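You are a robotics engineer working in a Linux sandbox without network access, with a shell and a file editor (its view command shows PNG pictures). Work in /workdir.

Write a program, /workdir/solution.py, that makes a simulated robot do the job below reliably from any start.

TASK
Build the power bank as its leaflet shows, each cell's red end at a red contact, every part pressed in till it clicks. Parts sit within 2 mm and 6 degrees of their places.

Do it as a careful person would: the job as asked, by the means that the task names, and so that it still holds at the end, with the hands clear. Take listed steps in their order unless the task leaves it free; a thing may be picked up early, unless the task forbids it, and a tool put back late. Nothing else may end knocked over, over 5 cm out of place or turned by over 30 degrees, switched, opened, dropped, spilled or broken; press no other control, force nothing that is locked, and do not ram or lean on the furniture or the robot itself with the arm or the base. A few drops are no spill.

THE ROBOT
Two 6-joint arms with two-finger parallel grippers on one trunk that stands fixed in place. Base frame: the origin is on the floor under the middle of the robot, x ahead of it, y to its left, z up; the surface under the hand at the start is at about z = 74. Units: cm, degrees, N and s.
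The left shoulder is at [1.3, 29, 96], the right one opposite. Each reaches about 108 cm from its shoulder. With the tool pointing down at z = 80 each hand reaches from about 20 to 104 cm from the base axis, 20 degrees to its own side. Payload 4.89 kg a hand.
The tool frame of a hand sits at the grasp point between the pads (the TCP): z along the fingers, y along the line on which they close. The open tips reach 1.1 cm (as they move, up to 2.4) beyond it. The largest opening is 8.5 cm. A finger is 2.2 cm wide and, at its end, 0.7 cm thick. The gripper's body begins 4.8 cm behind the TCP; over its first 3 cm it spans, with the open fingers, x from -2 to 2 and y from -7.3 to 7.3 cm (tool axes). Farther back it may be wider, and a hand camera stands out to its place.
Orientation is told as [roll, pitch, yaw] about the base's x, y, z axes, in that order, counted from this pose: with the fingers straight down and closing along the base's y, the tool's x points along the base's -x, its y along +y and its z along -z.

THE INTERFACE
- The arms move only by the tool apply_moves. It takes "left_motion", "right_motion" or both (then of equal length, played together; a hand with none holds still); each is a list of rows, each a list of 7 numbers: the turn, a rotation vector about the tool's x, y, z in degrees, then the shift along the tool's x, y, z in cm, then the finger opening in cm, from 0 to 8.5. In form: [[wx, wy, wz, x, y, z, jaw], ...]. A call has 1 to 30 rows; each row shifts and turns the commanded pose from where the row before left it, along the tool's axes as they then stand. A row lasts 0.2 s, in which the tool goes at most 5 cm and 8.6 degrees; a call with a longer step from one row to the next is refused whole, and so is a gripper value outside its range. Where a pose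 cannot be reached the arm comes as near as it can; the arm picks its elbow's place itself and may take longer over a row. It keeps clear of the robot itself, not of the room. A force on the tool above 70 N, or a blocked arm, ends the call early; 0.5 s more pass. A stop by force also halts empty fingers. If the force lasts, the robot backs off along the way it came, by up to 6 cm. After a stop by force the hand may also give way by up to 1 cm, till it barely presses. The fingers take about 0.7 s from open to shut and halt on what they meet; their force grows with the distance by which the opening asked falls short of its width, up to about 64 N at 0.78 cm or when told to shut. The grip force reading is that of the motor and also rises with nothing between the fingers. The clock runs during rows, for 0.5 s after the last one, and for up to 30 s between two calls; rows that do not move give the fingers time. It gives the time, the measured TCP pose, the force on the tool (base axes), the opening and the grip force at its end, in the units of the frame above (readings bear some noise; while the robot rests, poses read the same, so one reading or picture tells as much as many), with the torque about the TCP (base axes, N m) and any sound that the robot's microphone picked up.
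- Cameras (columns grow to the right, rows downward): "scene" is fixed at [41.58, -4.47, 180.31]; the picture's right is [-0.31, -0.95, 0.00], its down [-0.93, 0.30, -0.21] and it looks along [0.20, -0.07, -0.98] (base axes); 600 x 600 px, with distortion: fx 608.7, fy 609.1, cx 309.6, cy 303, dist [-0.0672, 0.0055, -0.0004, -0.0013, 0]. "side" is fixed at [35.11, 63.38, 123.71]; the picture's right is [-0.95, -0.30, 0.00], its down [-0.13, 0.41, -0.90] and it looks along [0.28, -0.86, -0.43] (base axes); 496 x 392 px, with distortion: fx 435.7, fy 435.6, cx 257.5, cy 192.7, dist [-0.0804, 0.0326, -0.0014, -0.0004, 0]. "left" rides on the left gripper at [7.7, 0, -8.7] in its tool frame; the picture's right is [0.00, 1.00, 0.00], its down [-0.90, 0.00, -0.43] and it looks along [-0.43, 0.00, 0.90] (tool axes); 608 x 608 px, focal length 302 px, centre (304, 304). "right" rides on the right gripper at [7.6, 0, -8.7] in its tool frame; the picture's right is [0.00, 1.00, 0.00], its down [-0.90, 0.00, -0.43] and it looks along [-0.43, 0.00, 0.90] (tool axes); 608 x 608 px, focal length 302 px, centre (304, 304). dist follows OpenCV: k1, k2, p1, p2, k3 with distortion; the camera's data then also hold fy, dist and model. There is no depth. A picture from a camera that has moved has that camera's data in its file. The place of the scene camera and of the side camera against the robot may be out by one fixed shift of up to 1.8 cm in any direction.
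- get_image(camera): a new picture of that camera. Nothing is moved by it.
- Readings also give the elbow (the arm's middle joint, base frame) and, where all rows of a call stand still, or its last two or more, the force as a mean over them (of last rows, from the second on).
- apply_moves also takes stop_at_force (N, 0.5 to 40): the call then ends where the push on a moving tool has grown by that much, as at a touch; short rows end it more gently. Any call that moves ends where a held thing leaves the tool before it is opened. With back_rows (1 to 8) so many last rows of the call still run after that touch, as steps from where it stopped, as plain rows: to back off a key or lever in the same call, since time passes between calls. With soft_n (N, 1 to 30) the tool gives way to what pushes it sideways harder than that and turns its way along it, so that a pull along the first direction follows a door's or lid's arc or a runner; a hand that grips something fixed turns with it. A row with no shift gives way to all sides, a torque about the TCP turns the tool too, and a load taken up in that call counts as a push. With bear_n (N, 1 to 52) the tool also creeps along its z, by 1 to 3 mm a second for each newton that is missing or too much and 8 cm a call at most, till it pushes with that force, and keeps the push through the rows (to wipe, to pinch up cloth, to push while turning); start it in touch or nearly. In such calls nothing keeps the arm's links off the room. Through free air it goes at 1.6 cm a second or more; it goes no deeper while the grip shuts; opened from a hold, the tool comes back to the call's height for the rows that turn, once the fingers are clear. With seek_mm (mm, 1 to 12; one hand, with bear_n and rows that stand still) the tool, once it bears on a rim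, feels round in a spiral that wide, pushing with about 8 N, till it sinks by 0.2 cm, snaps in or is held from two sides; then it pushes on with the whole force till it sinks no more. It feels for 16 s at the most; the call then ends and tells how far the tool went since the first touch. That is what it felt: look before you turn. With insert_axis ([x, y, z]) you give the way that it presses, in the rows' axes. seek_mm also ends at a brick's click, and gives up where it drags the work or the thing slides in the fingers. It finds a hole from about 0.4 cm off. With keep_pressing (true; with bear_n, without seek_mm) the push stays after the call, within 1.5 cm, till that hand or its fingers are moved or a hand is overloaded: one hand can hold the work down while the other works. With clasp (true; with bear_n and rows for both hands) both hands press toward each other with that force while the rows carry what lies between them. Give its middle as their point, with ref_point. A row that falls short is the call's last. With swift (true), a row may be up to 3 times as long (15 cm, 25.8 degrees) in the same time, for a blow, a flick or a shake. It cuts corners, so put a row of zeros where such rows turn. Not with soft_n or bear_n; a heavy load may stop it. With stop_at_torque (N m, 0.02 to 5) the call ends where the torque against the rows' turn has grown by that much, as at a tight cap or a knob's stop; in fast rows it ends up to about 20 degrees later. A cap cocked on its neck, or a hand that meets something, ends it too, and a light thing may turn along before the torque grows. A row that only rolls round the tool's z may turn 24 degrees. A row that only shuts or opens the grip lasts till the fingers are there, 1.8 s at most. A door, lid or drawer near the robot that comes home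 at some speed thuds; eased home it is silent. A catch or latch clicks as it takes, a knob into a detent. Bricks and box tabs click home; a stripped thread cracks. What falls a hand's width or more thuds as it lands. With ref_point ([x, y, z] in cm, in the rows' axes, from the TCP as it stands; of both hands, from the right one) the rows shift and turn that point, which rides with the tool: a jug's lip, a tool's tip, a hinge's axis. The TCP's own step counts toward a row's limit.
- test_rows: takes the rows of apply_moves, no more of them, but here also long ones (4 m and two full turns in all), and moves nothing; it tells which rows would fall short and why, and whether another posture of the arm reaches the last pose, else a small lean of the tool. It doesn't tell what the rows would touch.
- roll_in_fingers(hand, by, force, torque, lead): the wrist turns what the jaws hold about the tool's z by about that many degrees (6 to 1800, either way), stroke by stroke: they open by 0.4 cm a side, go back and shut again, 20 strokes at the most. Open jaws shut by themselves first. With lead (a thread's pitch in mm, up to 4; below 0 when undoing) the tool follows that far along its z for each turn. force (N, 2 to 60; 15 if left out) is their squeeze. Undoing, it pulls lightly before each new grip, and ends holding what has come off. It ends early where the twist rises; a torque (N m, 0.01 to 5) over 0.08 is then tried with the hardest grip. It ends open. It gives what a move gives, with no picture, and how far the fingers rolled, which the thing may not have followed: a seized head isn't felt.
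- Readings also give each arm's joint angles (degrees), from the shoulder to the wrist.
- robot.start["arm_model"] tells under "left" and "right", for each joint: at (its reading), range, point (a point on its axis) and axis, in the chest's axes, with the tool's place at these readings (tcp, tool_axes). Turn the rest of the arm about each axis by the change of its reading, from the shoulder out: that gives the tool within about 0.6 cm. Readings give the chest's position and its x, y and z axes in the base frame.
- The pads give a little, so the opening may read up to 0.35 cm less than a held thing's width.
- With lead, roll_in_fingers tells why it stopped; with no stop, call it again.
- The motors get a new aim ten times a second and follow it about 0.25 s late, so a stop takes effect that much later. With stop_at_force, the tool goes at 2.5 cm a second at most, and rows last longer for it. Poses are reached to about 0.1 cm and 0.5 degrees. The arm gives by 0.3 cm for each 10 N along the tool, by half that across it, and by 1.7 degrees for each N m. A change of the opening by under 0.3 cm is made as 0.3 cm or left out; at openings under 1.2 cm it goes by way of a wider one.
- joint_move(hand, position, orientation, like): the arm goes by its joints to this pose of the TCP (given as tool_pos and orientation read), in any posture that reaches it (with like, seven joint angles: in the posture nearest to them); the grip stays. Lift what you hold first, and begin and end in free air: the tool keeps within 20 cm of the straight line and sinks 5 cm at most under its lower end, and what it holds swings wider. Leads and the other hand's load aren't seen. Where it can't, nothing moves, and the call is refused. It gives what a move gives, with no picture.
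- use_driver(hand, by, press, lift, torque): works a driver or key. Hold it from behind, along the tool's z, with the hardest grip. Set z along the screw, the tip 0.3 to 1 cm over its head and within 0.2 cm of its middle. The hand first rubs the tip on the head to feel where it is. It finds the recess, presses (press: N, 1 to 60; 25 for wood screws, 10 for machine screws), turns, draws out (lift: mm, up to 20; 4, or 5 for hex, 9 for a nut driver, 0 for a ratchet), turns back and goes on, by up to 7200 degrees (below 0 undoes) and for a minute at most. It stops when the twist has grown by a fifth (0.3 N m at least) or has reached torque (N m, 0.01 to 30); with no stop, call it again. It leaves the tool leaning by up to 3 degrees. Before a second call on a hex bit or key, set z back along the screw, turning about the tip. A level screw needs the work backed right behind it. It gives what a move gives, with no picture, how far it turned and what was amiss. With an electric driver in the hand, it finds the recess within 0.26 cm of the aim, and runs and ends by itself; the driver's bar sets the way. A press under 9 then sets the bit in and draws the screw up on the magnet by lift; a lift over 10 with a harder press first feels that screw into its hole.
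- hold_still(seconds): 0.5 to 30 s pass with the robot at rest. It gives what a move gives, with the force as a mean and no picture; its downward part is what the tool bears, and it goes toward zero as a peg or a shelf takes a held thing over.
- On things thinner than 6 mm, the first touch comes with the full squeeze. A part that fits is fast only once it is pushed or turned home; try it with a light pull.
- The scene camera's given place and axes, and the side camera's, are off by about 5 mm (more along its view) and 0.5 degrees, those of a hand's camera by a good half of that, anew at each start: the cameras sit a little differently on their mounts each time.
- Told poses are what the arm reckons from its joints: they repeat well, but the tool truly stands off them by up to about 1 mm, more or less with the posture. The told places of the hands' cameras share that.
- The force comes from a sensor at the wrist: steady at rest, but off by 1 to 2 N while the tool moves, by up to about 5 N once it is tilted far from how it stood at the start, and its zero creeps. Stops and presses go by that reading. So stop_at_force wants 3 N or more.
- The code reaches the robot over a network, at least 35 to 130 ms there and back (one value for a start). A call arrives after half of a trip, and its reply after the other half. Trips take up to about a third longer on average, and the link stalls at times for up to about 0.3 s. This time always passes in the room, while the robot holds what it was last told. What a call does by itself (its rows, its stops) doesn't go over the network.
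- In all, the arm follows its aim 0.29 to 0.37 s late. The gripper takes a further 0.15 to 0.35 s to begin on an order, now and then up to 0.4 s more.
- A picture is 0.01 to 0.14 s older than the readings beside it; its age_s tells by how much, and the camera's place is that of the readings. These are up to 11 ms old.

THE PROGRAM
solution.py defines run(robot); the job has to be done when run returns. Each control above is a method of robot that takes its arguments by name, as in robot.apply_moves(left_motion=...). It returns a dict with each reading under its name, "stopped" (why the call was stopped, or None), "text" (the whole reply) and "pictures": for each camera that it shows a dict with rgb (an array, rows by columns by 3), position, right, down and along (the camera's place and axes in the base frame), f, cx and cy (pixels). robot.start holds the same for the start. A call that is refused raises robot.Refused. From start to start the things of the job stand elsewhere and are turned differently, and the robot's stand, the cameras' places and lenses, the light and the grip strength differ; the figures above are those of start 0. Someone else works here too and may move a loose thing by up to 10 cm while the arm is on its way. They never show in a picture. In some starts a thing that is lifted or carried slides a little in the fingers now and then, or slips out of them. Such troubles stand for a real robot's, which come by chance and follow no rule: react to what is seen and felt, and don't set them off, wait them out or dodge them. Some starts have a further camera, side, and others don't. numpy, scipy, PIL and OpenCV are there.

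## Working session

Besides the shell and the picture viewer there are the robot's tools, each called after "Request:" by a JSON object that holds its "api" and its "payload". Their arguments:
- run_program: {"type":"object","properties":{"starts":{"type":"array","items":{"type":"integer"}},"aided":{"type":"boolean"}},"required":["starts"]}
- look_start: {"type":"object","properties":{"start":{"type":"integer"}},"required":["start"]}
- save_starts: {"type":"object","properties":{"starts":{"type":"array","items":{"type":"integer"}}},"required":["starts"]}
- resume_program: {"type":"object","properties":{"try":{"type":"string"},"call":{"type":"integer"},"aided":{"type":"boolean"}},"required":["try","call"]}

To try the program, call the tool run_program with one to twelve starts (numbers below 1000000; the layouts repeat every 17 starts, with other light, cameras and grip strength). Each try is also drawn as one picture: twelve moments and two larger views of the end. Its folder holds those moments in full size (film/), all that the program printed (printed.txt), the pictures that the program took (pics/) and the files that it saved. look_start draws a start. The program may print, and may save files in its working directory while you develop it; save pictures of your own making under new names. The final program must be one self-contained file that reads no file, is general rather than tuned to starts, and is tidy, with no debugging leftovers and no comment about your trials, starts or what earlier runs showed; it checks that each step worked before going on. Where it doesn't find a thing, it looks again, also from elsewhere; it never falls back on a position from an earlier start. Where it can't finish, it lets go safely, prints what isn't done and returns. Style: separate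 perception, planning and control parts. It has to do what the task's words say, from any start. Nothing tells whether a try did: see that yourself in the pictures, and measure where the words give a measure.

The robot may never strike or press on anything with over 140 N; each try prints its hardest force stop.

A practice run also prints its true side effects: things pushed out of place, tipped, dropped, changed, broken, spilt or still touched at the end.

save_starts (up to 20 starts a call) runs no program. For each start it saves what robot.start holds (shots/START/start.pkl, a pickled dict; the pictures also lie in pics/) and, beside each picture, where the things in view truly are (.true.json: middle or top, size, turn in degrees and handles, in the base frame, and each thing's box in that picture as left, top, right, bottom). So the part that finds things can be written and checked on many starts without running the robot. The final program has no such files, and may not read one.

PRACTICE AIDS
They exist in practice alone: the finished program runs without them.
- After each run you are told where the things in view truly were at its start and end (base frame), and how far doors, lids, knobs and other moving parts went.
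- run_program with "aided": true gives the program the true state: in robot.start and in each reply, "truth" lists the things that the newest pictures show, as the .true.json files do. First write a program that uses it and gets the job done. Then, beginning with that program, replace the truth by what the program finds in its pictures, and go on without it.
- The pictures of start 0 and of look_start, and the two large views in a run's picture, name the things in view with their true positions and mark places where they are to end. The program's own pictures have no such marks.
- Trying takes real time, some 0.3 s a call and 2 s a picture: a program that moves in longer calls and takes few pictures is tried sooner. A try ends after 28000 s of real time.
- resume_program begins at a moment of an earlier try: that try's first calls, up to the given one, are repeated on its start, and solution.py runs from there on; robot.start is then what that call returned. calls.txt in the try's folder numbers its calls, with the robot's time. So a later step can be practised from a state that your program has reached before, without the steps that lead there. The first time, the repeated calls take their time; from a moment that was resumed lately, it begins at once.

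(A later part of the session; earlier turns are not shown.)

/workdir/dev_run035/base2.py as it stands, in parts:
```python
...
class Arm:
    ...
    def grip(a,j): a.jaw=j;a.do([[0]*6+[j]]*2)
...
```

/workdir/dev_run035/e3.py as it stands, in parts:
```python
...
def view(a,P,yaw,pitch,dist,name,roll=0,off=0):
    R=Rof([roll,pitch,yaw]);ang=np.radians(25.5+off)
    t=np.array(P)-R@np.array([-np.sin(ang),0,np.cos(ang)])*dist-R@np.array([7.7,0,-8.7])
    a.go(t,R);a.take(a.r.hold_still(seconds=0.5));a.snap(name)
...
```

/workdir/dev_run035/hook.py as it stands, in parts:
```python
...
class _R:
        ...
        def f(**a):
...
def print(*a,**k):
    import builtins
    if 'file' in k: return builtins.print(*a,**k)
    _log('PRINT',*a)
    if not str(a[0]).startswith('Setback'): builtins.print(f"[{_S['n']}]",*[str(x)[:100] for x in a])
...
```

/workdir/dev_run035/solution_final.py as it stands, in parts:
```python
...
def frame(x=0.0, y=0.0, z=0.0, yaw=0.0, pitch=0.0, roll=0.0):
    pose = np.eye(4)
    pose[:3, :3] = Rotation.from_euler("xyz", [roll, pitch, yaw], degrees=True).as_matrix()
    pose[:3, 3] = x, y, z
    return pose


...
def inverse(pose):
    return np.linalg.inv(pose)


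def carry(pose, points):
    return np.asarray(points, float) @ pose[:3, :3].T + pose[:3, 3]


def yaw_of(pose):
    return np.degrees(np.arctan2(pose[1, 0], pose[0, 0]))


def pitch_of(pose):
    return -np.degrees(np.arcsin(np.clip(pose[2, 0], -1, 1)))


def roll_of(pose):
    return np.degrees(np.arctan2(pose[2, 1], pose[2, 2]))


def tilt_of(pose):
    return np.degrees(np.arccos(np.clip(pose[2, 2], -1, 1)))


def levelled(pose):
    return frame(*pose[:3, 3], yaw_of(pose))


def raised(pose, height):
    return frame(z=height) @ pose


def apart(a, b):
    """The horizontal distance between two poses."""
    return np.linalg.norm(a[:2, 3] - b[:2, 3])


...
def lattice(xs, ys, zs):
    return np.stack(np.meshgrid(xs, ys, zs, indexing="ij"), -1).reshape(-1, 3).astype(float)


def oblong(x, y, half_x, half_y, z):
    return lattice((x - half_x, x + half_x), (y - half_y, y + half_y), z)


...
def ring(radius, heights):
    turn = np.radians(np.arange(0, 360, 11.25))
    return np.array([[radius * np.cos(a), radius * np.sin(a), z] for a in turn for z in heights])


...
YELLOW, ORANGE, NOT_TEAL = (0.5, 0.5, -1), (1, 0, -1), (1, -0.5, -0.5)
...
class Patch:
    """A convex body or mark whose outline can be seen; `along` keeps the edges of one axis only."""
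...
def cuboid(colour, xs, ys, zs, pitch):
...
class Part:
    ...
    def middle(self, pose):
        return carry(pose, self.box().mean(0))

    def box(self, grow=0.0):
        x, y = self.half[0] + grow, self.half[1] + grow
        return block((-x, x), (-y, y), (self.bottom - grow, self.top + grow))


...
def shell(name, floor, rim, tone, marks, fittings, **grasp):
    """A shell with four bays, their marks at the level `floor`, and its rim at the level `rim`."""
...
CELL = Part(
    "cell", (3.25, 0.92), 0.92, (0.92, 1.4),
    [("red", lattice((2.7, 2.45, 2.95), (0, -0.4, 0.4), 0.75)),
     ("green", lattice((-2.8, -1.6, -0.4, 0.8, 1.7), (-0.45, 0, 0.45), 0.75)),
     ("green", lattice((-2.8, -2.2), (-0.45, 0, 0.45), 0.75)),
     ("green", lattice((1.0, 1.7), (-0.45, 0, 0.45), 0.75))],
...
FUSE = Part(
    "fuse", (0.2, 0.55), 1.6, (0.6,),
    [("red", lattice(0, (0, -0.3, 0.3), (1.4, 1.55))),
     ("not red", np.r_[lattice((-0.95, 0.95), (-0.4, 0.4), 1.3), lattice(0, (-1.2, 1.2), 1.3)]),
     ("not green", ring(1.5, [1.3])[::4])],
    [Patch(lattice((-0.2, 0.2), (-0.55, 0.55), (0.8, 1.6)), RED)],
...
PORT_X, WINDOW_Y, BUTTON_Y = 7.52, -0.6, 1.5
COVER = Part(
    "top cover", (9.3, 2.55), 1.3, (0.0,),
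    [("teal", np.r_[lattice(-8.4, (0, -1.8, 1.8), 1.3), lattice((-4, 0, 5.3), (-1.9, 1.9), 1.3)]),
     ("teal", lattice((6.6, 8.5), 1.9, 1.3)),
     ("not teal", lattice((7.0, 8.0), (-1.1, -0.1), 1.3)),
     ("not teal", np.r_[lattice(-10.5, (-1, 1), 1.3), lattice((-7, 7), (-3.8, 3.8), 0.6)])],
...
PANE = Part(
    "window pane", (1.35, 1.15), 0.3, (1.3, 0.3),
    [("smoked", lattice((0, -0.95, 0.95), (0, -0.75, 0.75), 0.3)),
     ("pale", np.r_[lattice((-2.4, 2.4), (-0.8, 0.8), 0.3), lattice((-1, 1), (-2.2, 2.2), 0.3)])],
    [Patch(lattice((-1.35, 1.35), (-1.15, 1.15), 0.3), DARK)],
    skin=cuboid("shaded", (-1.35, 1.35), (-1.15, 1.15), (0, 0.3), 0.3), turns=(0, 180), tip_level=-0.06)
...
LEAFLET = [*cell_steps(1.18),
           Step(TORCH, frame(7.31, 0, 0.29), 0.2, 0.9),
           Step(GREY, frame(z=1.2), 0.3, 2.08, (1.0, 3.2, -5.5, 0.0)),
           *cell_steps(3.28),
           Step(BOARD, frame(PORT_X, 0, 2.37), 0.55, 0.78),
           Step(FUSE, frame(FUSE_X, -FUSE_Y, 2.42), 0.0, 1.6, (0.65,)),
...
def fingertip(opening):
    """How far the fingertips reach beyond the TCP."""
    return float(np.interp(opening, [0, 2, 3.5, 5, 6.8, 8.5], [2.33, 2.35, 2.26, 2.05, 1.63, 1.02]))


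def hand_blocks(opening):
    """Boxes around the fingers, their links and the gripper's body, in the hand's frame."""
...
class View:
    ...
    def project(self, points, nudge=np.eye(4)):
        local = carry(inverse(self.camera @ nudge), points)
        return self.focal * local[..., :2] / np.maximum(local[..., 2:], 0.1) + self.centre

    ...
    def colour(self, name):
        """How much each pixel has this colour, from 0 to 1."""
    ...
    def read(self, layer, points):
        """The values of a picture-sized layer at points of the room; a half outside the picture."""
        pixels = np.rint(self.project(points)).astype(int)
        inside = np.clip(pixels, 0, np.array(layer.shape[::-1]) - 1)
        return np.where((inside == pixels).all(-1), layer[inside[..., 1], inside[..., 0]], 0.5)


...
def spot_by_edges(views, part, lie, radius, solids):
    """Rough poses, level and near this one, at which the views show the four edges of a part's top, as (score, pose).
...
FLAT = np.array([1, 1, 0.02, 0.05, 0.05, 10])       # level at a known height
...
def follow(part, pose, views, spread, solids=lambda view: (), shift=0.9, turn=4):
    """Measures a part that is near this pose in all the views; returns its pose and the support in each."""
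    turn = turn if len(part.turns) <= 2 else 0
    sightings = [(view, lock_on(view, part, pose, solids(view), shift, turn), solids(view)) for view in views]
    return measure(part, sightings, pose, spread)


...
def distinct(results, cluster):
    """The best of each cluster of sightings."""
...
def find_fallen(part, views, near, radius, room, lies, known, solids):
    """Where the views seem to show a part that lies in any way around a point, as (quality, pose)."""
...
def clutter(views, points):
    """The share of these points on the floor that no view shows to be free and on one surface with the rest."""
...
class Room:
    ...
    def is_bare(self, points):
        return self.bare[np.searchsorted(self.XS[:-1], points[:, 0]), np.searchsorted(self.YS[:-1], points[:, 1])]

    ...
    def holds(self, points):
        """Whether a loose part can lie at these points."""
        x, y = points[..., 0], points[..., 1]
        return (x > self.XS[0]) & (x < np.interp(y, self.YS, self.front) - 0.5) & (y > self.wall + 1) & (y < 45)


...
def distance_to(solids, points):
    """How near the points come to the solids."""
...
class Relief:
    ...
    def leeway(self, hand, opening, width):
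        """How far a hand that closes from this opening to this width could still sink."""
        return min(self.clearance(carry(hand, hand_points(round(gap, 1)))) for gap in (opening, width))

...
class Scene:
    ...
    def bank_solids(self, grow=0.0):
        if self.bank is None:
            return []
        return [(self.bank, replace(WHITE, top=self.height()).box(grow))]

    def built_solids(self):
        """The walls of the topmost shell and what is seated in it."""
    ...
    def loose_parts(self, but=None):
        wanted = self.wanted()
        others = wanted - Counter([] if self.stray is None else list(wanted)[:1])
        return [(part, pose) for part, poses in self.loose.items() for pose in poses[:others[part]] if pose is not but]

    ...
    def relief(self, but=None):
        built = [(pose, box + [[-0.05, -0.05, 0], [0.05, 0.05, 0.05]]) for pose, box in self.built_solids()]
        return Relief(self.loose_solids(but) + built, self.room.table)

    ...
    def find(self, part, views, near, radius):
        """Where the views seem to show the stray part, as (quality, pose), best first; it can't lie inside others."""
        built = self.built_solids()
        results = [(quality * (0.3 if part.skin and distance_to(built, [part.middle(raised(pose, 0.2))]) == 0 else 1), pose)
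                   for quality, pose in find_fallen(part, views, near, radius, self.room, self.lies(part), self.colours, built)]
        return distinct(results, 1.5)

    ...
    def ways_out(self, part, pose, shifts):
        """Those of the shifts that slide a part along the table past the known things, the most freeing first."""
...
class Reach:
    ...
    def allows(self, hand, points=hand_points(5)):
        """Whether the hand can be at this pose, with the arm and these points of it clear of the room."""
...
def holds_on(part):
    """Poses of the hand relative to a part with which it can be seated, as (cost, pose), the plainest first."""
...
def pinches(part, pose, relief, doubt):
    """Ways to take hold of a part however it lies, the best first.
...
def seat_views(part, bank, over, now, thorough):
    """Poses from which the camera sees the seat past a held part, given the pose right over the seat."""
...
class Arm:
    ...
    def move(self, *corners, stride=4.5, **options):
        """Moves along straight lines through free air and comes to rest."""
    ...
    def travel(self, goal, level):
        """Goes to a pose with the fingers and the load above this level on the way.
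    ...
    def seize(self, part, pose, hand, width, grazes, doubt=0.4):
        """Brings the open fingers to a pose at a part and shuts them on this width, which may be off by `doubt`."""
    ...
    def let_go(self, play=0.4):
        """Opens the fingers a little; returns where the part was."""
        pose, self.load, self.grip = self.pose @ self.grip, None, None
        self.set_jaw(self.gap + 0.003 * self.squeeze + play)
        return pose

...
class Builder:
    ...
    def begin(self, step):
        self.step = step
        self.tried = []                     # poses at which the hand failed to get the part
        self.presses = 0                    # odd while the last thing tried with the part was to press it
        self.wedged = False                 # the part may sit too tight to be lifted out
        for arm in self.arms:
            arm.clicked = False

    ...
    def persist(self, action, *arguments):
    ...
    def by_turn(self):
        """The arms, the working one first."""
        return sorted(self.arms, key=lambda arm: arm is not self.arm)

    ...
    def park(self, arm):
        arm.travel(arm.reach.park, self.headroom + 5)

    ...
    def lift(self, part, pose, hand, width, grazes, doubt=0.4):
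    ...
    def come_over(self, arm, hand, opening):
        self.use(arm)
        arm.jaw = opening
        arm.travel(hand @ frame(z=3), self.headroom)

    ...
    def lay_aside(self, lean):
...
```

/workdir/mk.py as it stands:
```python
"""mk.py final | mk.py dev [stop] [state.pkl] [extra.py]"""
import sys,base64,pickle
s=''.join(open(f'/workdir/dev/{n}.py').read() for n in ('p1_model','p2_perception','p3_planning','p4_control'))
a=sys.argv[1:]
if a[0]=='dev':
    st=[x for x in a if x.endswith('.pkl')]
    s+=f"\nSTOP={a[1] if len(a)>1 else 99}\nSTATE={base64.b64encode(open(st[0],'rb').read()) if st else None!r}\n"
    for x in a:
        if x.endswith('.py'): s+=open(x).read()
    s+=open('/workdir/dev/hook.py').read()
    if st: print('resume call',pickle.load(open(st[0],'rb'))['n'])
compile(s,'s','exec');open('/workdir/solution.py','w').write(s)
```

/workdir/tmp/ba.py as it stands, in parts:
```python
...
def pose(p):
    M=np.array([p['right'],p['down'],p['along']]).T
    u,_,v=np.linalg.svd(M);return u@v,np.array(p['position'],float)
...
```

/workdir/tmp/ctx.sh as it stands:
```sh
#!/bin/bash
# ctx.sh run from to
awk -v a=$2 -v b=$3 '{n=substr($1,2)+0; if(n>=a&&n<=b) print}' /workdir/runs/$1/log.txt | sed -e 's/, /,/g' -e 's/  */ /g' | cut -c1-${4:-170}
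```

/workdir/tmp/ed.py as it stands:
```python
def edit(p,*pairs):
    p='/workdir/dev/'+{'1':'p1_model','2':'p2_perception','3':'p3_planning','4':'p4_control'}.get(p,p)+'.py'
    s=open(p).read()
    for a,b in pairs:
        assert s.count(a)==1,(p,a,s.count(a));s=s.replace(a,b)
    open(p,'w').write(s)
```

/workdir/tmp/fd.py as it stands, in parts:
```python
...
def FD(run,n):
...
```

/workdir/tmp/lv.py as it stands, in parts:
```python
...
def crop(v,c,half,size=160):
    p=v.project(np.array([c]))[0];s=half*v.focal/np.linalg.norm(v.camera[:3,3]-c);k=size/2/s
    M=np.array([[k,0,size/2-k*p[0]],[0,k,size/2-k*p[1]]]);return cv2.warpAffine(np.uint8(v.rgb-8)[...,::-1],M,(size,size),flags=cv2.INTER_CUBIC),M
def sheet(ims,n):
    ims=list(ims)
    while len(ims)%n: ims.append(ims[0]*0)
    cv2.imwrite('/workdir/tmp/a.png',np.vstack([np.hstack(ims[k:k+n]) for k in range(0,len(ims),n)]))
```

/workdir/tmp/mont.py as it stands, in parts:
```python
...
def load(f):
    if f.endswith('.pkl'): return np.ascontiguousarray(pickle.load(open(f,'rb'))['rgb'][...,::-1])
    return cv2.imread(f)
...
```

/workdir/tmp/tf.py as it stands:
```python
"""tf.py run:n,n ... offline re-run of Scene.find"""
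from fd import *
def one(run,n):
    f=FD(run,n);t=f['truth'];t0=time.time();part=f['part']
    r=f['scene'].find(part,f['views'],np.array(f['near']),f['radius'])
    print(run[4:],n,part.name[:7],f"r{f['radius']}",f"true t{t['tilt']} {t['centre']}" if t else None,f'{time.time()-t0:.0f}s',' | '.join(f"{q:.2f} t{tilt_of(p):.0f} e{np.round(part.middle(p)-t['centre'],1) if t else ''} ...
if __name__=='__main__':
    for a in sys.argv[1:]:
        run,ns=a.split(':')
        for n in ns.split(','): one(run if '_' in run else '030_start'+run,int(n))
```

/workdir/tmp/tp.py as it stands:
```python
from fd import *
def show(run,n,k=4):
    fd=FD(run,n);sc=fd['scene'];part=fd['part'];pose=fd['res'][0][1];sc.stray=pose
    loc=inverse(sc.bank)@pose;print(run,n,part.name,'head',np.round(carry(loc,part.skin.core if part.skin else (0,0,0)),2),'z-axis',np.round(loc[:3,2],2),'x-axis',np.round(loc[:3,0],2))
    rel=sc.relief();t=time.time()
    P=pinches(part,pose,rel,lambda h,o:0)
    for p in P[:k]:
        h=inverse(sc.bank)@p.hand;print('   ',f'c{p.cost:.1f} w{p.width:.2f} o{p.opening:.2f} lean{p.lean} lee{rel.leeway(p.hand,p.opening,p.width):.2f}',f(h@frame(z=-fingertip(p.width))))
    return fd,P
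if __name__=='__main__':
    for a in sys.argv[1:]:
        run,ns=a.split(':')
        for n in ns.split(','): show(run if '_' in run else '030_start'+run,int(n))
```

```bash
cd /workdir
cd tmp; cat > e1.py <<'E'
from ed import edit
edit('1',('''     Patch(oblong(PORT_X, BUTTON_Y, 0.275, 0.275, 1.3), NOT_TEAL, weight=2)],
    tip_level''','''     Patch(oblong(PORT_X, BUTTON_Y, 0.275, 0.275, 1.3), NOT_TEAL, weight=2)],
    skin=cuboid("teal", (-9.3, 9.3), (-2.55, 2.55), (0, 1.3), 0.6), tip_level'''))
edit('2',('''    middle = round((radius + 2) / grain)''','''    middle = round((radius + part.half[0] + 0.7) / grain)'''),
('''    for yaw in range(0, 180, 5):''','''    for yaw in np.arange(0, 180, 1.5 if part.is_shell else 5):'''),
('''def find_flat_pane(views, lies, radius, solids):
    """The pane mirrors the room, so it is told by its edges; unlike the empty window it hides the display's green."""
    spotted = [result for lie in lies for result in spot_by_edges(views, PANE, lie, radius, solids)]
    return [(score, follow(PANE, rough, views, FLAT, lambda view: solids, 0.15, 3)[0])
            for score, rough in distinct(spotted, 1.5)
            if score > 0.65 and all(view.read(view.colour("green"), carry(rough, PANE.surface)).max() < 0.5 for view in views)]
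''','''def find_by_edges(part, views, lies, radius, solids):
    spotted = [result for lie in lies for result in spot_by_edges(views, part, lie, radius, solids)]
    return [(score, rough) for score, rough in distinct(spotted, 1.5) if score > 0.65]


def find_flat_pane(views, lies, radius, solids):
    """The pane mirrors the room, so it is told by its edges; unlike the empty window it hides the display's green."""
    return [(score, follow(PANE, rough, views, FLAT, lambda view: solids, 0.15, 3)[0])
            for score, rough in find_by_edges(PANE, views, lies, radius, solids)
            if all(view.read(view.colour("green"), carry(rough, PANE.surface)).max() < 0.5 for view in views)]
'''))
edit('3',('''        if part.skin:
            levels''','''        if not part.is_shell:
            levels'''),
('''        results = [(quality * (0.3 if part.skin and distance_to(built, [part.middle(raised(pose, 0.2))]) == 0 else 1), pose)''',
'''        results = [(quality * (1 if part.is_shell or distance_to(built, [part.middle(raised(pose, 0.2))]) else 0.3), pose)'''))
E
python3 e1.py; head -c 600 lv.py; echo; cd ..; python3 mk.py final; cd tmp; cat > q2.py <<'E'
from fd import *
for run,n,levels in (('038_start123',350,(0,)),('038_start123',366,(0,)),('038_start123',372,(0,)),('038_start129',779,(0,0.3,0.45,0.6,1.3)),('038_start129',855,(0,0.3,0.45,0.6,1.3))):
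    F=FD(run,n);sc=F['scene'];t=F['truth'];part=F['part'];t0=time.time()
    print(run,n,np.round(F['near'],1),F['radius'],t['centre'],t['yaw'])
    for l in levels:
        r=distinct(spot_by_edges(F['views'],part,frame(*F['near'][:2],74+l),F['radius'],sc.built_solids()),1.5)
        print('  ',l,[(round(float(s),2),f(p)[:-11]) for s,p in r[:2]],round(time.time()-t0))
E
python3 q2.py; python3 tf.py 038_start125:755,771,775
```

```text
from st import *
import sys,glob,time,json,os,re
np.set_printoptions(precision=2,suppress=True,linewidth=170)
def LV(run,n):
    m=pickle.load(open(f'/workdir/runs/{run}/v{n}.pkl','rb'));p=dict(m['cam']);p['rgb']=cv2.imdecode(np.frombuffer(m['png'],np.uint8),1)[...,::-1]
    e=Eye();e.white=m['white'];e.correction=m['corr'];v=View(p,e,m['hand'],m['opening'],74,[]);v.truth=m['truth'];v.m=m;v.n=n;return v
def crop(v,c,half,size=160):
    p=v.project(np.array([c]))[0];s=half*v.focal/np.linalg.norm(v.camera[:3,3]-c);k=size/2/s
    M=np.array([[k,0,size/2-k*p[0]],[0,k,size/2-k*p[1]]]);return cv2.wa
038_start123 350 [ 61.2 -20.1  75. ] 12 [47.8, -20.4, 75.2] -88.0
   0 [(0.65, '(55.92,-19.71,74.00) y91.5'), (0.35, '(53.28,-19.17,74.00) y109.5')] 9
038_start123 366 [ 57. -18.  75.] 12 [47.8, -20.4, 75.2] -88.0
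   0 [(0.69, '(55.96,-20.43,74.00) y91.5'), (0.42, '(59.88,-27.06,74.00) y3.0')] 9
038_start123 372 [ 62. -26.  75.] 12 [47.8, -20.4, 75.2] -88.0
   0 [(0.61, '(55.44,-20.74,74.00) y93.0'), (0.33, '(60.36,-27.35,74.00) y1.5')] 8
038_start129 779 [ 71.  -10.6  75.2] 2 [71.1, -10.5, 74.9] 44.0
   0 [(0.7, '(70.66,-10.54,74.00) y50.0'), (0.64, '(67.42,-8.58,74.00) y90.0')] 0
   0.3 [(0.95, '(71.02,-10.58,74.30) y45.0'), (0.73, '(67.42,-8.68,74.30) y90.0')] 1
   0.45 [(0.99, '(71.02,-10.44,74.45) y45.0'), (0.7, '(67.42,-8.68,74.45) y90.0')] 1
   0.6 [(1.0, '(71.09,-10.51,74.60) y45.0'), (0.69, '(67.42,-8.68,74.60) y90.0')] 1
   1.3 [(0.52, '(71.58,-10.53,75.30) y50.0'), (0.47, '(67.62,-8.18,75.30) y90.0')] 1
038_start129 855 [68.7 -8.3 75. ] 12 [69.6, -9.0, 74.9] 45.0
   0 [(0.79, '(69.73,-8.99,74.00) y45.0'), (0.61, '(67.24,-8.38,74.00) y90.0')] 2
   0.3 [(0.96, '(69.59,-8.99,74.30) y45.0'), (0.68, '(67.14,-8.58,74.30) y90.0')] 4
   0.45 [(0.99, '(69.59,-8.99,74.45) y45.0'), (0.69, '(67.06,-8.63,74.45) y95.0')] 6
   0.6 [(0.99, '(69.52,-8.92,74.60) y45.0'), (0.62, '(67.06,-8.63,74.60) y95.0')] 8
   1.3 [(0.5, '(69.45,-8.85,75.30) y45.0'), (0.42, '(72.75,-8.23,75.30) y95.0')] 9
start125 755 top cov r12 true t51 [33.9, -15.2, 76.4] 25s 0.69 t51 e[ 0.  -1.3  0. ] | 0.55 t52 e[0.1 1.2 0.6]
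start125 771 top cov r12 true t51 [33.9, -15.2, 76.4] 31s 1.62 t51 e[-0.   0.1  0. ] | 0.13 t100 e[-0.2 -5.8  0.7]
start125 775 top cov r2 true t51 [33.9, -15.2, 76.4] 7s 0.73 t51 e[ 0.3 -0.4  0.1]
```

```bash
cd /workdir/tmp; cat > e2.py <<'E'
from ed import edit
edit('1',('''    turns: tuple = (0,)  ''','''    back: str = None            # the colour of its underside, if that is a plain oblong
    turns: tuple = (0,)  '''),
('''    return Part(name, (9.3, 2.55), rim + 0.3, (0.0,), signature, patches + marks, walls + fittings, margin=1.8, **grasp)''',
'''    return Part(name, (9.3, 2.55), rim + 0.3, (0.0,), signature, patches + marks, walls + fittings,
                back="plain", margin=1.8, **grasp)'''),
('''(0, 1.3), 0.6), tip_level''','''(0, 1.3), 0.6), back="teal", tip_level'''),
('''    tip_level=0.5)

PORT_X''','''    back="plain", tip_level=0.5)

PORT_X'''))
edit('2',('''def fit_any_way(''','''def find_face_down(part, views, near, radius, room, solids):
    """Where the views show the underside of a part that lies on the table or a tray, as (quality, pose)."""
    lies = [frame(*near[:2], room.table + level) for level in ((0,) if part.is_shell else (0, 0.5))]
    inside = lattice(*(np.linspace(-0.8, 0.8, 5) * half for half in part.half), part.top)
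    return [(score, pose @ frame(z=part.top, roll=180)) for score, pose in find_by_edges(part, views, lies, radius, solids)
            if room.holds(pose[:3, 3])
            and np.mean([view.read(view.colour(part.back), carry(pose, inside)) for view in views]) > 0.65]


def fit_any_way('''))
edit('3',('''self.lies(part), self.colours, built)]
''','''self.lies(part), self.colours, built)]
        if part.back and all(quality < 1.5 for quality, _ in results):
            others = self.bank_solids(0.5) + [(pose, other.box(0.5)) for other, pose in self.loose_parts()]
            results += [(0.5 + score, pose) for score, pose in find_face_down(part, views, near, radius, self.room, others)]
'''))
E
python3 e2.py; cd ..; python3 mk.py final; cd tmp; (python3 tf.py 038_start123:350,366,372,378,384 > o1.txt & python3 tf.py 038_start129:779,855 038_start123:390,396; wait; cat o1.txt); cat tall.py | cut -c1-260
```

```text
start129 779 display r2 true t180 [71.1, -10.5, 74.9] 10s 1.49 t180 e[-0.1  0.1  0. ]
start129 855 display r12 true t180 [69.6, -9.0, 74.9] 29s 1.49 t180 e[-0.  0.  0.]
start123 390 grey mi r12 true t180 [47.8, -20.4, 75.2] 9s 1.61 t0 e[ 8.1  0.2 -0. ]
start123 396 grey mi r2 true t180 [47.8, -20.4, 75.2] 11s 1.60 t0 e[ 8.1  0.2 -0. ]
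start123 350 grey mi r12 true t180 [47.8, -20.4, 75.2] 29s 
start123 366 grey mi r12 true t180 [47.8, -20.4, 75.2] 22s 
start123 372 grey mi r12 true t180 [47.8, -20.4, 75.2] 17s 
start123 378 grey mi r12 true t180 [47.8, -20.4, 75.2] 13s 
start123 384 grey mi r12 true t180 [47.8, -20.4, 75.2] 14s 1.45 t180 e[ 0.2  0.1 -0. ]
"""tall.py PART [maxper] : offline finds"""
from fd import *
seen=Counter();k=0
for o in pickle.load(open('idx.pkl','rb')):
    if sys.argv[1] not in o[0] or o[6]>o[3]+0.5 or o[1]<(sys.argv[3] if len(sys.argv)>3 else '0'): continue
    key=(o[1],o[5]//20,o[3],round(o[4][2]));seen[key]+=1
    if seen[key]>int(sys.argv[2]): continue
    d=FD(o[1],o[2]);t=d['truth'];P=d['part'];r=d['scene'].find(P,d['views'],np.array(d['near']),d['radius'])
    s=lambda r:f"{r[0][0]:.1f} t{tilt_of(r[0][1]):.0f} e{np.linalg.norm(P.middle(r[0][1])-t['centre']):.1f}" if r else '-'
    print(o[1][1:3]+'_'+o[1][9:],o[2],f'r{o[3]} z{o[4][2]:.0f} T{o[5]}:',s(d['res']),'>',s(r),f'({r[1][0]:.1f})' if len(r)>1 else '',end=' || ' if k%2==0 else '\n',flush=True);k+=1
```

```bash
cd /workdir/tmp; cat > e3.py <<'E'
from ed import edit
edit('3',('''        results = [(quality * (1 if part.is_shell or distance_to(built, [part.middle(raised(pose, 0.2))]) else 0.3), pose)
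                   for quality, pose in find_fallen(part, views, near, radius, self.room, self.lies(part), self.colours, built)]
''','''        filling, share = (self.bank_solids(-0.5), 0.1) if part.is_shell else (built, 0.3)
        results = [(quality * (1 if distance_to(filling, [part.middle(raised(pose, 0.2))]) else share), pose)
                   for quality, pose in find_fallen(part, views, near, radius, self.room, self.lies(part), self.colours, built)]
'''),
('''    A fuse can't stand, so it is laid flat. The button topples unless it stands straight, but it will do on its side.
''','''    A fuse or a shell is laid flat on either side. The button topples unless it stands straight, but will do on its side.
'''),
('''    tilt = np.degrees(np.arccos(np.clip(np.abs(ups @ grip[:3, 0]) if part is FUSE else ups @ grip[:3, 2], -1, 1)))
''','''    upright = ups @ grip[:3, 0 if part is FUSE else 2]
    tilt = np.degrees(np.arccos(np.clip(np.abs(upright) if part is FUSE or part.is_shell else upright, -1, 1)))
'''),
('''def meeting(table, right, left):
    """The pose of a part at which both hands, posed like this relative to it, lean equally to their own sides."""''',
'''def from_both_faces(shell):
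    """Two poses of a hand relative to a shell, on its underside and on its top, both leaning toward the same end."""
    return [frame(x, 0, level, roll=roll) @ frame(pitch=FLIP_LEAN) @ frame(z=fingertip(shell.width))
            for x, level, roll in ((2.5, shell.top - 1.05, 180), (-2.5, 1.05, 0))]


def meeting(level, right, left):
    """The pose of a part at which both hands, posed like this relative to it, lean equally to their own sides."""'''),
('''    pose = frame(57, 0, table + 9)''','''    pose = frame(57, 0, level)'''),
('''# ---------------------------------------------------------------- righting a fallen part

''','''# ---------------------------------------------------------------- righting a fallen part

FLIP_LEAN = 45      # how far the hands lean that pass a shell between them


'''))
edit('4',('''                or part.foot and self.hand_over(part, pose, relief, doubt)
''','''                or part.foot and self.stand_up(part, pose, relief, doubt)
                or part.is_shell and tilt_of(pose) > 170 and self.flip(part, pose, relief, doubt)
'''),
('''    def hand_over(self, part, pose, relief, doubt):
''','''    def stand_up(self, part, pose, relief, doubt):
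'''),
('''        taker, (_, hold) = self.by_turn[1], holds_on(part)[0]
        place = meeting(self.scene.room.table, *(hold if arm is taker else inverse(giver.grip) for arm in self.arms))
        giver.travel(place @ inverse(giver.grip), self.headroom)
        pose, views, taker.jaw = giver.pose @ giver.grip, [], part.width + 1
        for side''','''        _, hold = holds_on(part)[0]
        (taker, pose), views = self.hold_out(hold), []
        for side'''),
('''        taker.move(pose @ hold @ frame(z=2.5))
        taker.seize(part, pose, pose @ hold @ frame(z=0.1 * (part is FUSE)), part.width, part is FUSE)
        self.arm, self.scene.stray = taker, None
        giver.let_go(1.0)
        giver.move(giver.aim @ frame(z=4), stride=1.0)
        self.park(giver)
        return True
''','''        self.hand_over(pose, hold @ frame(z=0.1 * (part is FUSE)))
        self.scene.stray = None
        return True

    def flip(self, part, pose, relief, doubt):
        """Takes a shell that lies face down and gives it to the other hand, which lays it down face up."""
        (under, over), opening = from_both_faces(part), part.width + 1
        for giver, lying in product(self.by_turn, (pose, pose @ frame(yaw=180))):
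            hand = lying @ under
            if giver.reach.allows(hand) and relief.leeway(hand, opening, part.width) > 0 and doubt(hand, opening) < 5:
                self.come_over(giver, hand, opening)
                self.lift(part, lying, hand, part.width, False)
                taker, pose = self.hold_out(over)
                taker.travel(pose @ over @ frame(z=6), self.headroom)
                self.hand_over(pose, over)
                self.lay_aside(FLIP_LEAN)
                return True
        return False

    def hold_out(self, hold):
        """Brings the load to where the idle hand can take this hold on it; returns that hand and the load's pose."""
        giver, taker = self.by_turn
        level = self.scene.room.table + 8.7 + giver.load.half[0]
        place = meeting(level, *(hold if arm is taker else inverse(giver.grip) for arm in self.arms))
        giver.travel(place @ inverse(giver.grip), self.headroom)
        taker.jaw = giver.load.width + giver.load.margin
        return taker, giver.pose @ giver.grip

    def hand_over(self, pose, hold):
        """The idle hand takes the load, which is at this pose, and becomes the working one."""
        giver, taker = self.by_turn
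        part = giver.load
        taker.move(pose @ hold @ frame(z=2.5))
        taker.seize(part, pose, pose @ hold, part.width, part is FUSE)
        self.arm = taker
        giver.let_go(1.0)
        giver.move(giver.aim @ frame(z=4), stride=1.0)
        self.park(giver)
'''),
('''            level += 4 * (self.load.is_shell and apart(self.aim, goal) > 3)''','''            level += 4 * (self.load.is_shell and apart(self.aim, goal) > 3)'''),
('''            for pose in seat_views(part, scene.bank, over, arm.pose, attempt > 0):
                arm.travel(pose, self.headroom - 0.25)
''','''            for pose in seat_views(part, scene.bank, over, arm.pose, attempt > 0):
                if views and part.is_shell:
                    arm.move(pose, stride=2.0)
                else:
                    arm.travel(pose, self.headroom - 0.25)
'''))
E
python3 e3.py; cd ..; python3 mk.py final; cd tmp
cat > q3.py <<'E'
from fd import *
import fd
for run,ns in (('038_start124',(629,647,673,691,708,733,749)),):
  for n in ns:
    fs=sorted(int(re.findall(r'find(\d+)',x)[-1]) for x in glob.glob(f'../runs/{run}/find*.pkl'));n=min(fs,key=lambda k:abs(k-n))
    F=FD(run,n);sc=F['scene'];t=F['truth'];part=F['part'];views=F['views'];pose=F['res'][0][1];sc.stray=pose
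    def doubt(hand,opening):
        tips = carry(hand, lattice(np.linspace(-1, 1, 5), np.outer((-1, 1), opening / 2 + np.array([0.1, 0.6])).ravel(),-fingertip(opening)))
        tips[:,2]=74.3;return 10*clutter(views,tips)
    P=pinches(part,pose,sc.relief(),doubt)
    print(n,F['radius'],len(views),np.round(pose[:3,0],2),[(round(float(p.cost),1),round(float(doubt(p.hand,p.opening)),1),round(yaw_of(p.hand)),round(pitch_of(p.hand)),round(roll_of(p.hand))) for p in P[:3]],'min',round(min(doubt(p.hand,p.opening) for p in P),1))
E
python3 q3.py; cd ..; bash tmp/ctx.sh 038_start124 631 760 150 | grep -E "SEIZE|stopped in"|grep -v PRINT
```

```text
627 12 3 [ 0.05 -0.88 -0.48] [(7.5, 1.0, -99, 0, 21), (7.5, 1.0, 81, 0, -21), (8.0, 1.5, -99, 0, 21)] min 0.0
646 12 3 [ 0.12 -0.49  0.86] [(4.1, 1.9, 93, 0, 6), (4.1, 1.9, -87, 0, -6), (4.1, 2.0, 93, 0, 6)] min 0.0
673 2 3 [ 0.36 -0.85 -0.39] [(6.2, 0.0, -157, 0, -23), (6.2, 0.0, 23, 0, 23), (6.2, 0.0, -157, 0, -23)] min 0.0
688 12 3 [-0.33  0.9   0.28] [(5.2, 0.0, -160, 0, -16), (5.2, 0.0, 20, 0, 16), (5.3, 0.0, -160, 0, -16)] min 0.0
705 12 2 [ 0.36 -0.84 -0.42] [(6.3, 0.0, -157, 0, -25), (6.3, 0.0, 23, 0, 25), (6.3, 0.0, -157, 0, -25)] min 0.0
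733 2 3 [-0.08  0.54 -0.84] [(3.4, 0.2, -90, 0, -6), (3.4, 0.2, 90, 0, 6), (3.6, 1.0, -90, 0, -6)] min 0.0
750 2 3 [-0.11  0.38 -0.92] [(3.3, 0.1, -88, 0, -6), (3.3, 0.1, 92, 0, 6), (3.7, 1.0, -88, 0, -6)] min 0.0
[634] SEIZE fuse (80.06,-22.80,76.78) y-98.0 p-0.0 r22.0 w0.81 grazes True doubt 1.2
[635] r 3 [79.54,-22.76,78.04] [22.0,0.2,-98.2] tip 1.69 F [-0.5,-0.2,1.0] w 1.56 0.0 stopped in row 2 (right hand): the force on the tool changed by 
[674] SEIZE fuse (81.12,-20.26,76.83) y-157.0 p-0.0 r-23.0 w0.40 grazes True doubt 1.2
[695] SEIZE fuse (80.96,-19.46,76.62) y93.0 p-0.0 r4.0 w1.10 grazes False doubt 1.2
[696] r 3 [81.01,-19.47,77.56] [4.0,0.1,93.0] tip 1.24 F [-0.3,0.5,1.9] w 2.55 0.6 stopped in row 3 (right hand): the force on the tool changed by as 
[734] SEIZE fuse (80.90,-16.23,76.78) y-90.0 p-0.0 r-6.0 w1.10 grazes False doubt 1.2
[735] r 3 [81.01,-16.27,77.49] [-6.1,-0.1,-90.0] tip 1.17 F [0.5,0.0,1.6] w 2.55 0.2 stopped in row 3 (right hand): the force on the tool changed by a
[751] SEIZE fuse (80.90,-17.29,76.70) y-88.0 p-0.0 r-6.0 w1.10 grazes False doubt 1.2
[752] r 3 [81.02,-17.28,77.5] [-6.1,0.2,-88.1] tip 1.18 F [0.3,-0.4,1.8] w 2.51 0.1 stopped in row 3 (right hand): the force on the tool changed by as
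```

```bash
cd /workdir/tmp; cat > q4.py <<'E'
from fd import *
ims=[]
for run,n in (('038_start124',733),('038_start124',673)):
    F=FD(run,n);sc=F['scene'];t=F['truth'];part=F['part'];views=F['views'];pose=F['res'][0][1];sc.stray=pose
    hand=frame(80.90,-16.23,76.78,-90,0,-6) if n==733 else frame(81.12,-20.26,76.83,-157,0,-23);opening=2.5 if n==733 else 1.8
    tips = carry(hand, lattice(np.linspace(-1, 1, 5), np.outer((-1, 1), opening / 2 + np.array([0.1, 0.6])).ravel(),-fingertip(opening)));tips[:,2]=74.3
    for v in views:
        im,M=crop(v,np.array(t['centre']),3.5,250)
        for p in v.project(tips)@M[:,:2].T+M[:,2]: cv2.circle(im,tuple(np.int32(p)),2,(255,255,0),-1)
        for p in part.patches: cv2.polylines(im,[cv2.convexHull(np.int32(v.project(carry(pose,p.points))@M[:,:2].T+M[:,2]))],True,(0,255,0),1)
        ims.append(im)
sheet(ims,6)
E
python3 q4.py
```

```text
(no output)
```

View /workdir/tmp/a.png

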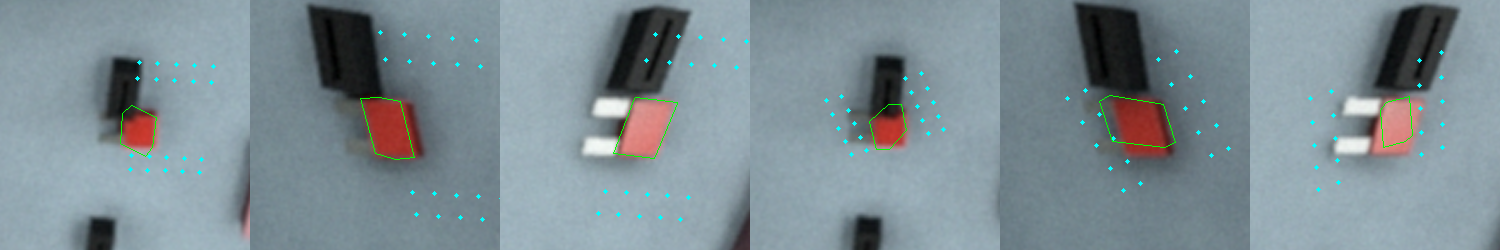

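```bash
cd /workdir/tmp; cat > e4.py <<'E'
from ed import edit
edit('4',('''            tips = carry(hand, lattice(np.linspace(-1, 1, 5), np.outer((-1, 1), opening / 2 + np.array([0.1, 0.6])).ravel(),
                                       -fingertip(opening)))
            low = tips[:, 2].min() < scene.room.table + 1.5
            tips[:, 2] = scene.room.table + 0.3
''','''            across = np.outer((-1, 1), opening / 2 + np.array([0.1, 0.7])).ravel()
            tips = carry(hand, lattice((-1.3, -1, -0.35, 0.35, 1, 1.3), across, -fingertip(opening)))
            low = tips[:, 2].min() < scene.room.table + 1.5
            tips[:, 2] = scene.room.table + 0.5
'''),
('self.scene.ways_out(part, pose, shifts)','self.scene.ways_out(part, pose, shifts, doubt)'),
('''        """Pushes a part, along or across itself, away from what keeps the fingers off it."""''','''        """Pushes a part away from what keeps the fingers off it; a shell only along or across itself."""'''),
('''        lengths = (4.5, 9, 13) if part.is_shell else (2.5, 4.5)
        shifts = np.concatenate([ring(length, [0])[::8] @ heading.T for length in lengths])''',
'''        lengths, skip = ((4.5, 9, 13), 8) if part.is_shell else ((2.5, 4.5), 4)
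        shifts = np.concatenate([ring(length, [0])[::skip] @ heading.T for length in lengths])'''))
edit('3',('''    def ways_out(self, part, pose, shifts):''','''    def ways_out(self, part, pose, shifts, doubt):'''),
('''            return min(distance_to(others, [middle + shift]), 7) + 10 * self.room.is_bare(way).mean() - np.linalg.norm(shift) / 8
''','''            ahead = pusher(points, -shift, 1.3)
            return (min(distance_to(others, [middle + shift]), 7) + 10 * self.room.is_bare(way).mean()
                    - np.linalg.norm(shift) / 8 - sum(doubt(frame(*share * shift) @ ahead, 1) for share in (0, 0.5, 1)))
'''),
('''def plan_push(reach, part, pose, shifts, relief, doubt):
    """A pose of the shut hand behind a part and its stroke for the first of these shifts that it can make, or None."""
    points, middle, run_up = carry(pose, part.surface), part.middle(pose), 0.5
    for shift, turn in product(shifts, (-90, 90)):
        ahead = shift / np.linalg.norm(shift)
        x, y, _ = middle + ahead * (np.min((points - middle) @ ahead) - 0.7 - run_up)
        hand = frame(x, y, points[:, 2].min() + fingertip(0), np.degrees(np.arctan2(ahead[1], ahead[0])) + turn)
        stroke = shift + run_up * ahead
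''','''def pusher(points, shift, back):
    """The pose of the hand that stands on the ground this far behind some points, ready to give them this shift."""
    middle, ahead = points.mean(0), shift / np.linalg.norm(shift)
    x, y, _ = middle + ahead * (np.min((points - middle) @ ahead) - back)
    return frame(x, y, points[:, 2].min() + fingertip(0), np.degrees(np.arctan2(ahead[1], ahead[0])) - 90)


def plan_push(reach, part, pose, shifts, relief, doubt):
    """A pose of the shut hand behind a part and its stroke for the first of these shifts that it can make, or None."""
    run_up = 0.5
    for shift, turn in product(shifts, (0, 180)):
        hand = pusher(carry(pose, part.surface), shift, 0.7 + run_up) @ frame(yaw=turn)
        stroke = shift * (1 + run_up / np.linalg.norm(shift))
'''),
('''            if depth > -0.05:''','''            if depth > -0.2:'''),
('''np.interp(depth, [-0.05, 0.15, 0.6], [6, 1.8, 0])''','''np.interp(depth, [-0.2, 0.15, 0.6], [9, 1.8, 0])'''))
E
python3 e4.py; cd ..; python3 mk.py final; cd tmp; python3 tp.py 038_start127:607; cat > q5.py <<'E'
from fd import *
F=FD('038_start125',771);sc=F['scene'];pose=sc.find(COVER,F['views'],np.array(F['near']),F['radius'])[0][1];sc.stray=pose;print(f(pose));t0=time.time()
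for p in pinches(COVER,pose,sc.relief(),lambda h,o:0)[:4]: print(f'c{p.cost:.1f} w{p.width:.2f} o{p.opening:.2f} lean{p.lean}',f(p.hand))
print(time.time()-t0)
heading = levelled(pose)[:3,:3];shifts=np.concatenate([ring(l,[0])[::8]@heading.T for l in (4.5,9,13)])
print(sc.ways_out(COVER,pose,shifts,lambda h,o:0))
E
python3 q5.py
```

```text
038_start127 607 fuse head [5.52 1.59 3.62] z-axis [-0.84 -0.54  0.06] x-axis [-0.29  0.36 -0.88]
    c14.4 w1.12 o2.52 lean0 lee-0.32 (6.14,1.96,3.34) y30.4 p-0.0 r0.0
    c14.4 w1.12 o2.52 lean0 lee-0.32 (6.14,1.96,3.34) y-149.6 p-0.0 r0.0
    c14.7 w1.16 o2.56 lean0 lee-0.34 (5.96,1.96,3.32) y39.4 p-0.0 r0.0
    c14.7 w1.16 o2.56 lean0 lee-0.34 (5.96,1.96,3.32) y-140.6 p-0.0 r0.0
(34.39,-15.14,76.01) y-89.4 p-0.0 r51.0
0.9380378723144531
[array([13.  ,  0.14,  0.  ]), array([  0.14, -13.  ,   0.  ]), array([-0.14, 13.  ,  0.  ]), array([9. , 0.1, 0. ]), array([-0.05,  4.5 ,  0.  ]), array([ 0.05, -4.5 ,  0.  ]), array([-0.1,  9. ,  0. ]), array([4.5 , 0.05, 0.  ]), array([ 0.1, -9. ,  0. ]), array([-4.5 , -0.05,  0.  ])]
```

```bash
cd /workdir/tmp; cat > e5.py <<'E'
from ed import edit
edit('3',('''        if points[:, 2].min() > self.room.table + 0.6 or distance_to(others, [middle]) == 0:
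            return []

''','''        if points[:, 2].min() > self.room.table + 0.7:
            return []

        def passes(shift):
            return distance_to(others, points + shift) > least and distance_to(others, [middle + shift]) > 0

'''),
('''                  and all(distance_to(others, points + share * shift) > least for share in (0.1, 0.3, 0.6, 1))]''',
'''                  and all(passes(share * shift) for share in (0, 0.1, 0.3, 0.6, 1))]'''),
('''    run_up = 0.5
    for shift, turn in product(shifts, (0, 180)):
        hand = pusher(carry(pose, part.surface), shift, 0.7 + run_up) @ frame(yaw=turn)
''','''    points, run_up = carry(pose, part.surface), 0.5
    girth = max(high[1] for low, high in hand_blocks(0) if low[2] + fingertip(0) < np.ptp(points[:, 2]) - 0.4 * (part is CELL))
    for shift, turn in product(shifts, (0, 180)):
        hand = pusher(points, shift, girth + run_up) @ frame(yaw=turn)
'''))
E
python3 e5.py; cat > rs.py <<'E'
"""rs.py RUN FINDCALL : dev build that resumes after that find with the stray set; finishes only the current step"""
import sys,pickle,subprocess
F=pickle.load(open(f'/workdir/runs/{sys.argv[1]}/find{sys.argv[2]}.pkl','rb'));pickle.dump(F['state'],open('/workdir/tmp/rs.pkl','wb'))
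x,y,z=map(float,F['near'])
open('/workdir/tmp/rs_x.py','w').write(f'''
CAP=420
def EXP(b):
    b.begin(next(s for s in LEAFLET if s not in b.scene.done));b.scene.stray=frame({x},{y},{z});b.persist(b.fit)
''')
subprocess.run('cd /workdir; python3 mk.py dev 99 tmp/rs.pkl tmp/rs_x.py',shell=True)
E
python3 rs.py 038_start125 755
```

```text
resume call 755
```

Request:
{"api": "resume_program", "payload": {"try": "038_start125", "call": 755, "aided": true}}

```text
start 125: the program ran to its end; ended at 1545 s after 136 calls; force stops 0; side effects: none; picture: runs/039_start125/film.png
truly, at the start (base frame, cm): white bottom shell middle [50.2, -25.3, 74.7], turned -26.0 degrees; grey middle shell middle [42.1, -40.1, 75.2], turned -8.0 degrees; torch module middle [69.5, -17.3, 75.7], turned -98.0 degrees; green control board middle [72.3, -22.7, 75.8], turned -84.0 degrees; charge display middle [75.1, -17.3, 75.7], turned -80.0 degrees; red blade fuse middle [75.1, -27.7, 75.4], turned -90.0 degrees; red blade fuse middle [69.5, -27.7, 75.4], turned -90.0 degrees; teal top cover middle [64.5, -54.9, 74.6], turned -100.0 degrees; smoked window pane middle [75.1, -34.3, 75.4], turned -97.0 degrees; orange power button middle [56.1, -11.0, 75.1], turned -81.0 degrees; green lithium cell middle [42.0, 4.2, 74.9], turned 51.0 degrees; green lithium cell middle [56.9, 9.8, 74.9], turned -51.0 degrees; green lithium cell middle [65.9, 1.7, 75.4], turned -90.0 degrees; green lithium cell middle [80.3, 4.9, 74.9], turned 70.0 degrees; green lithium cell middle [48.0, -10.9, 74.9], turned 129.0 degrees; green lithium cell middle [61.7, -7.7, 75.4], turned -90.0 degrees
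truly, at the end (base frame, cm): white bottom shell middle [37.8, -15.0, 74.7], turned -91.0 degrees; grey middle shell middle [37.8, -15.0, 76.4], turned -91.0 degrees; torch module middle [37.7, -22.3, 74.7], turned -91.0 degrees; green control board middle [37.7, -22.4, 76.9], turned -92.0 degrees; charge display middle [37.1, -22.4, 77.6], turned -91.0 degrees; red blade fuse middle [36.8, -20.4, 77.2], turned -91.0 degrees; teal top cover middle [37.8, -15.0, 78.0], turned -91.0 degrees; smoked window pane middle [75.0, -34.3, 75.4], turned -96.0 degrees; orange power button middle [56.1, -11.0, 75.1], turned -81.0 degrees; green lithium cell middle [38.9, -16.4, 75.2], turned -91.0 degrees; green lithium cell middle [39.0, -9.3, 75.2], turned -91.0 degrees; green lithium cell middle [36.7, -16.3, 77.3], turned -90.0 degrees; green lithium cell middle [39.0, -9.3, 77.3], turned -91.0 degrees; green lithium cell middle [36.7, -16.3, 75.2], turned -91.0 degrees; green lithium cell middle [36.8, -9.2, 75.2], turned -91.0 degrees; green lithium cell middle [38.9, -16.4, 77.3], turned -91.0 degrees
[891] Not fitted: window pane, power button
```

```bash
cd /workdir; grep -E "FIND|SLIDE|SEIZE|ASIDE|PRINT" runs/039_start125/log.txt | cut -c1-130; cd tmp; python3 rs.py 038_start123 350
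```

```text
[761]    FIND top cover [757, 759, 761] 33s 0.71 [ 33.9 -15.7  76.6] t129 err [ 0.04 -0.54  0.23] 179.5 tilt 51 | 0.31 [ 34.8 -21.
[765]    FIND top cover [763, 765] 11s 1.60 [ 34.3 -15.2  76.6] t39 err [0.36 0.03 0.25] -0.4 tilt 51
[765]    SLIDE 12 False 
[765] PRINT Setback: the fingers can't get at the top cover
[774]    FIND top cover [772, 774] 26s 0.69 [ 34.3 -14.4  78. ] t62 err [0.36 0.76 1.58] -0.5 tilt 51 | 0.52 [ 34.7 -21.4  83.7] t
[778]    FIND top cover [776, 778] 8s 0.60 [ 34.1 -17.5  76.7] t54 err [ 0.19 -2.26  0.28] -0.2 tilt 51
[779]    SEIZE top cover (33.97,-24.12,76.45) y-135.0 p-0.0 r0.0 w6.47 grazes False doubt 1.2
[785] PRINT Setback: the fingers did not close on the top cover
[794]    FIND top cover [792, 794] 25s 1.17 [ 29.8 -15.9  74.6] t180 err [-0.03 -0.16  0.05] -180.0 tilt 180 | 0.60 [ 30.  -18.1  
[798]    FIND top cover [796, 798] 10s 1.20 [ 29.8 -15.5  74.6] t180 err [0.04 0.24 0.05] 178.5 tilt 180
[810]    SLIDE 12 True [  1.1 -13.5]
[814]    FIND top cover [812, 814] 23s 1.27 [ 31.3 -29.   74.6] t180 err [ 0.11 -0.07  0.05] -180.0 tilt 180 | 0.63 [ 30.7 -24.7  
[818]    FIND top cover [816, 818] 10s 0.84 [ 31.  -29.   74.7] t179 err [-0.18 -0.13  0.06] 0.0 tilt 180
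[820]    SEIZE top cover (31.45,-32.94,76.50) y-84.6 p44.9 r-0.8 w5.10 grazes False doubt 0.4
[827]    SEIZE top cover (57.07,2.44,90.97) y-90.1 p-45.2 r0.1 w5.10 grazes False doubt 0.4
[832]    ASIDE lean 45
[848]    FIND top cover [844, 846, 848] 29s 1.83 [49.  -0.1 74.6] t0 err [-0.01 -0.04  0.05] 0.0 tilt 0 | 0.70 [49.  -5.  74.6] t0
[854]    FIND top cover [850, 852, 854] 12s 1.81 [49.  -0.2 74.6] t0 err [ 0.02 -0.07  0.05] 0.1 tilt 0
[855]    SEIZE top cover (49.02,-0.17,76.43) y90.1 p-0.0 r0.0 w5.10 grazes False doubt 0.4
[891] PRINT Not fitted: window pane, power button
resume call 350
```

Request:
{"api": "resume_program", "payload": {"try": "038_start123", "call": 350, "aided": true}}

```text
start 123: the program ran to its end; ended at 832 s after 127 calls; force stops 0; side effects: none; picture: runs/040_start123/film.png
truly, at the start (base frame, cm): white bottom shell middle [58.5, -13.2, 74.7], turned -13.0 degrees; grey middle shell middle [43.0, -18.7, 75.2], turned 100.0 degrees; torch module middle [73.4, -9.4, 75.7], turned -98.0 degrees; green control board middle [76.2, -14.8, 75.8], turned -84.0 degrees; charge display middle [79.0, -9.4, 75.7], turned -80.0 degrees; red blade fuse middle [79.0, -19.8, 75.4], turned -90.0 degrees; red blade fuse middle [73.4, -19.8, 75.4], turned -90.0 degrees; teal top cover middle [69.2, -49.8, 74.6], turned -16.0 degrees; smoked window pane middle [79.0, -26.4, 75.4], turned -97.0 degrees; orange power button middle [66.6, -27.1, 74.6], turned -59.0 degrees; green lithium cell middle [53.6, 11.2, 74.9], turned 96.0 degrees; green lithium cell middle [66.7, 11.7, 75.4], turned 90.0 degrees; green lithium cell middle [63.7, 18.7, 74.9], turned 20.0 degrees; green lithium cell middle [80.0, 11.3,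 75.2], turned -164.0 degrees; green lithium cell middle [49.7, -3.0, 74.9], turned 141.0 degrees; green lithium cell middle [66.7, 0.6, 75.4], turned 93.0 degrees
truly, at the end (base frame, cm): white bottom shell middle [55.8, -20.2, 74.7], turned -88.0 degrees; grey middle shell middle [55.8, -20.2, 76.4], turned -88.0 degrees; torch module middle [56.1, -27.5, 74.7], turned -88.0 degrees; green control board middle [76.2, -14.8, 75.8], turned -84.0 degrees; charge display middle [79.0, -9.4, 75.7], turned -80.0 degrees; red blade fuse middle [79.0, -19.8, 75.4], turned -90.0 degrees; red blade fuse middle [73.4, -19.8, 75.4], turned -90.0 degrees; teal top cover middle [69.2, -49.8, 74.6], turned -16.0 degrees; smoked window pane middle [79.0, -26.4, 75.4], turned -97.0 degrees; orange power button middle [66.6, -27.1, 74.6], turned -59.0 degrees; green lithium cell middle [53.6, 11.2, 74.9], turned 96.0 degrees; green lithium cell middle [66.6, 11.7, 75.4], turned 90.0 degrees; green lithium cell middle [63.7, 18.7, 74.9], turned 20.0 degrees; green lithium cell middle [80.0, 11.3, 75.2], turned -164.0 degrees; green lithium cell middle [57.0, -21.6, 75.2], turned -88.0 degrees; green lithium cell middle [54.8, -21.6, 75.2], turned -88.0 degrees
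[477] Not fitted: cell, cell, cell, cell, control board, fuse, fuse, display, top cover, window pane, powe
```

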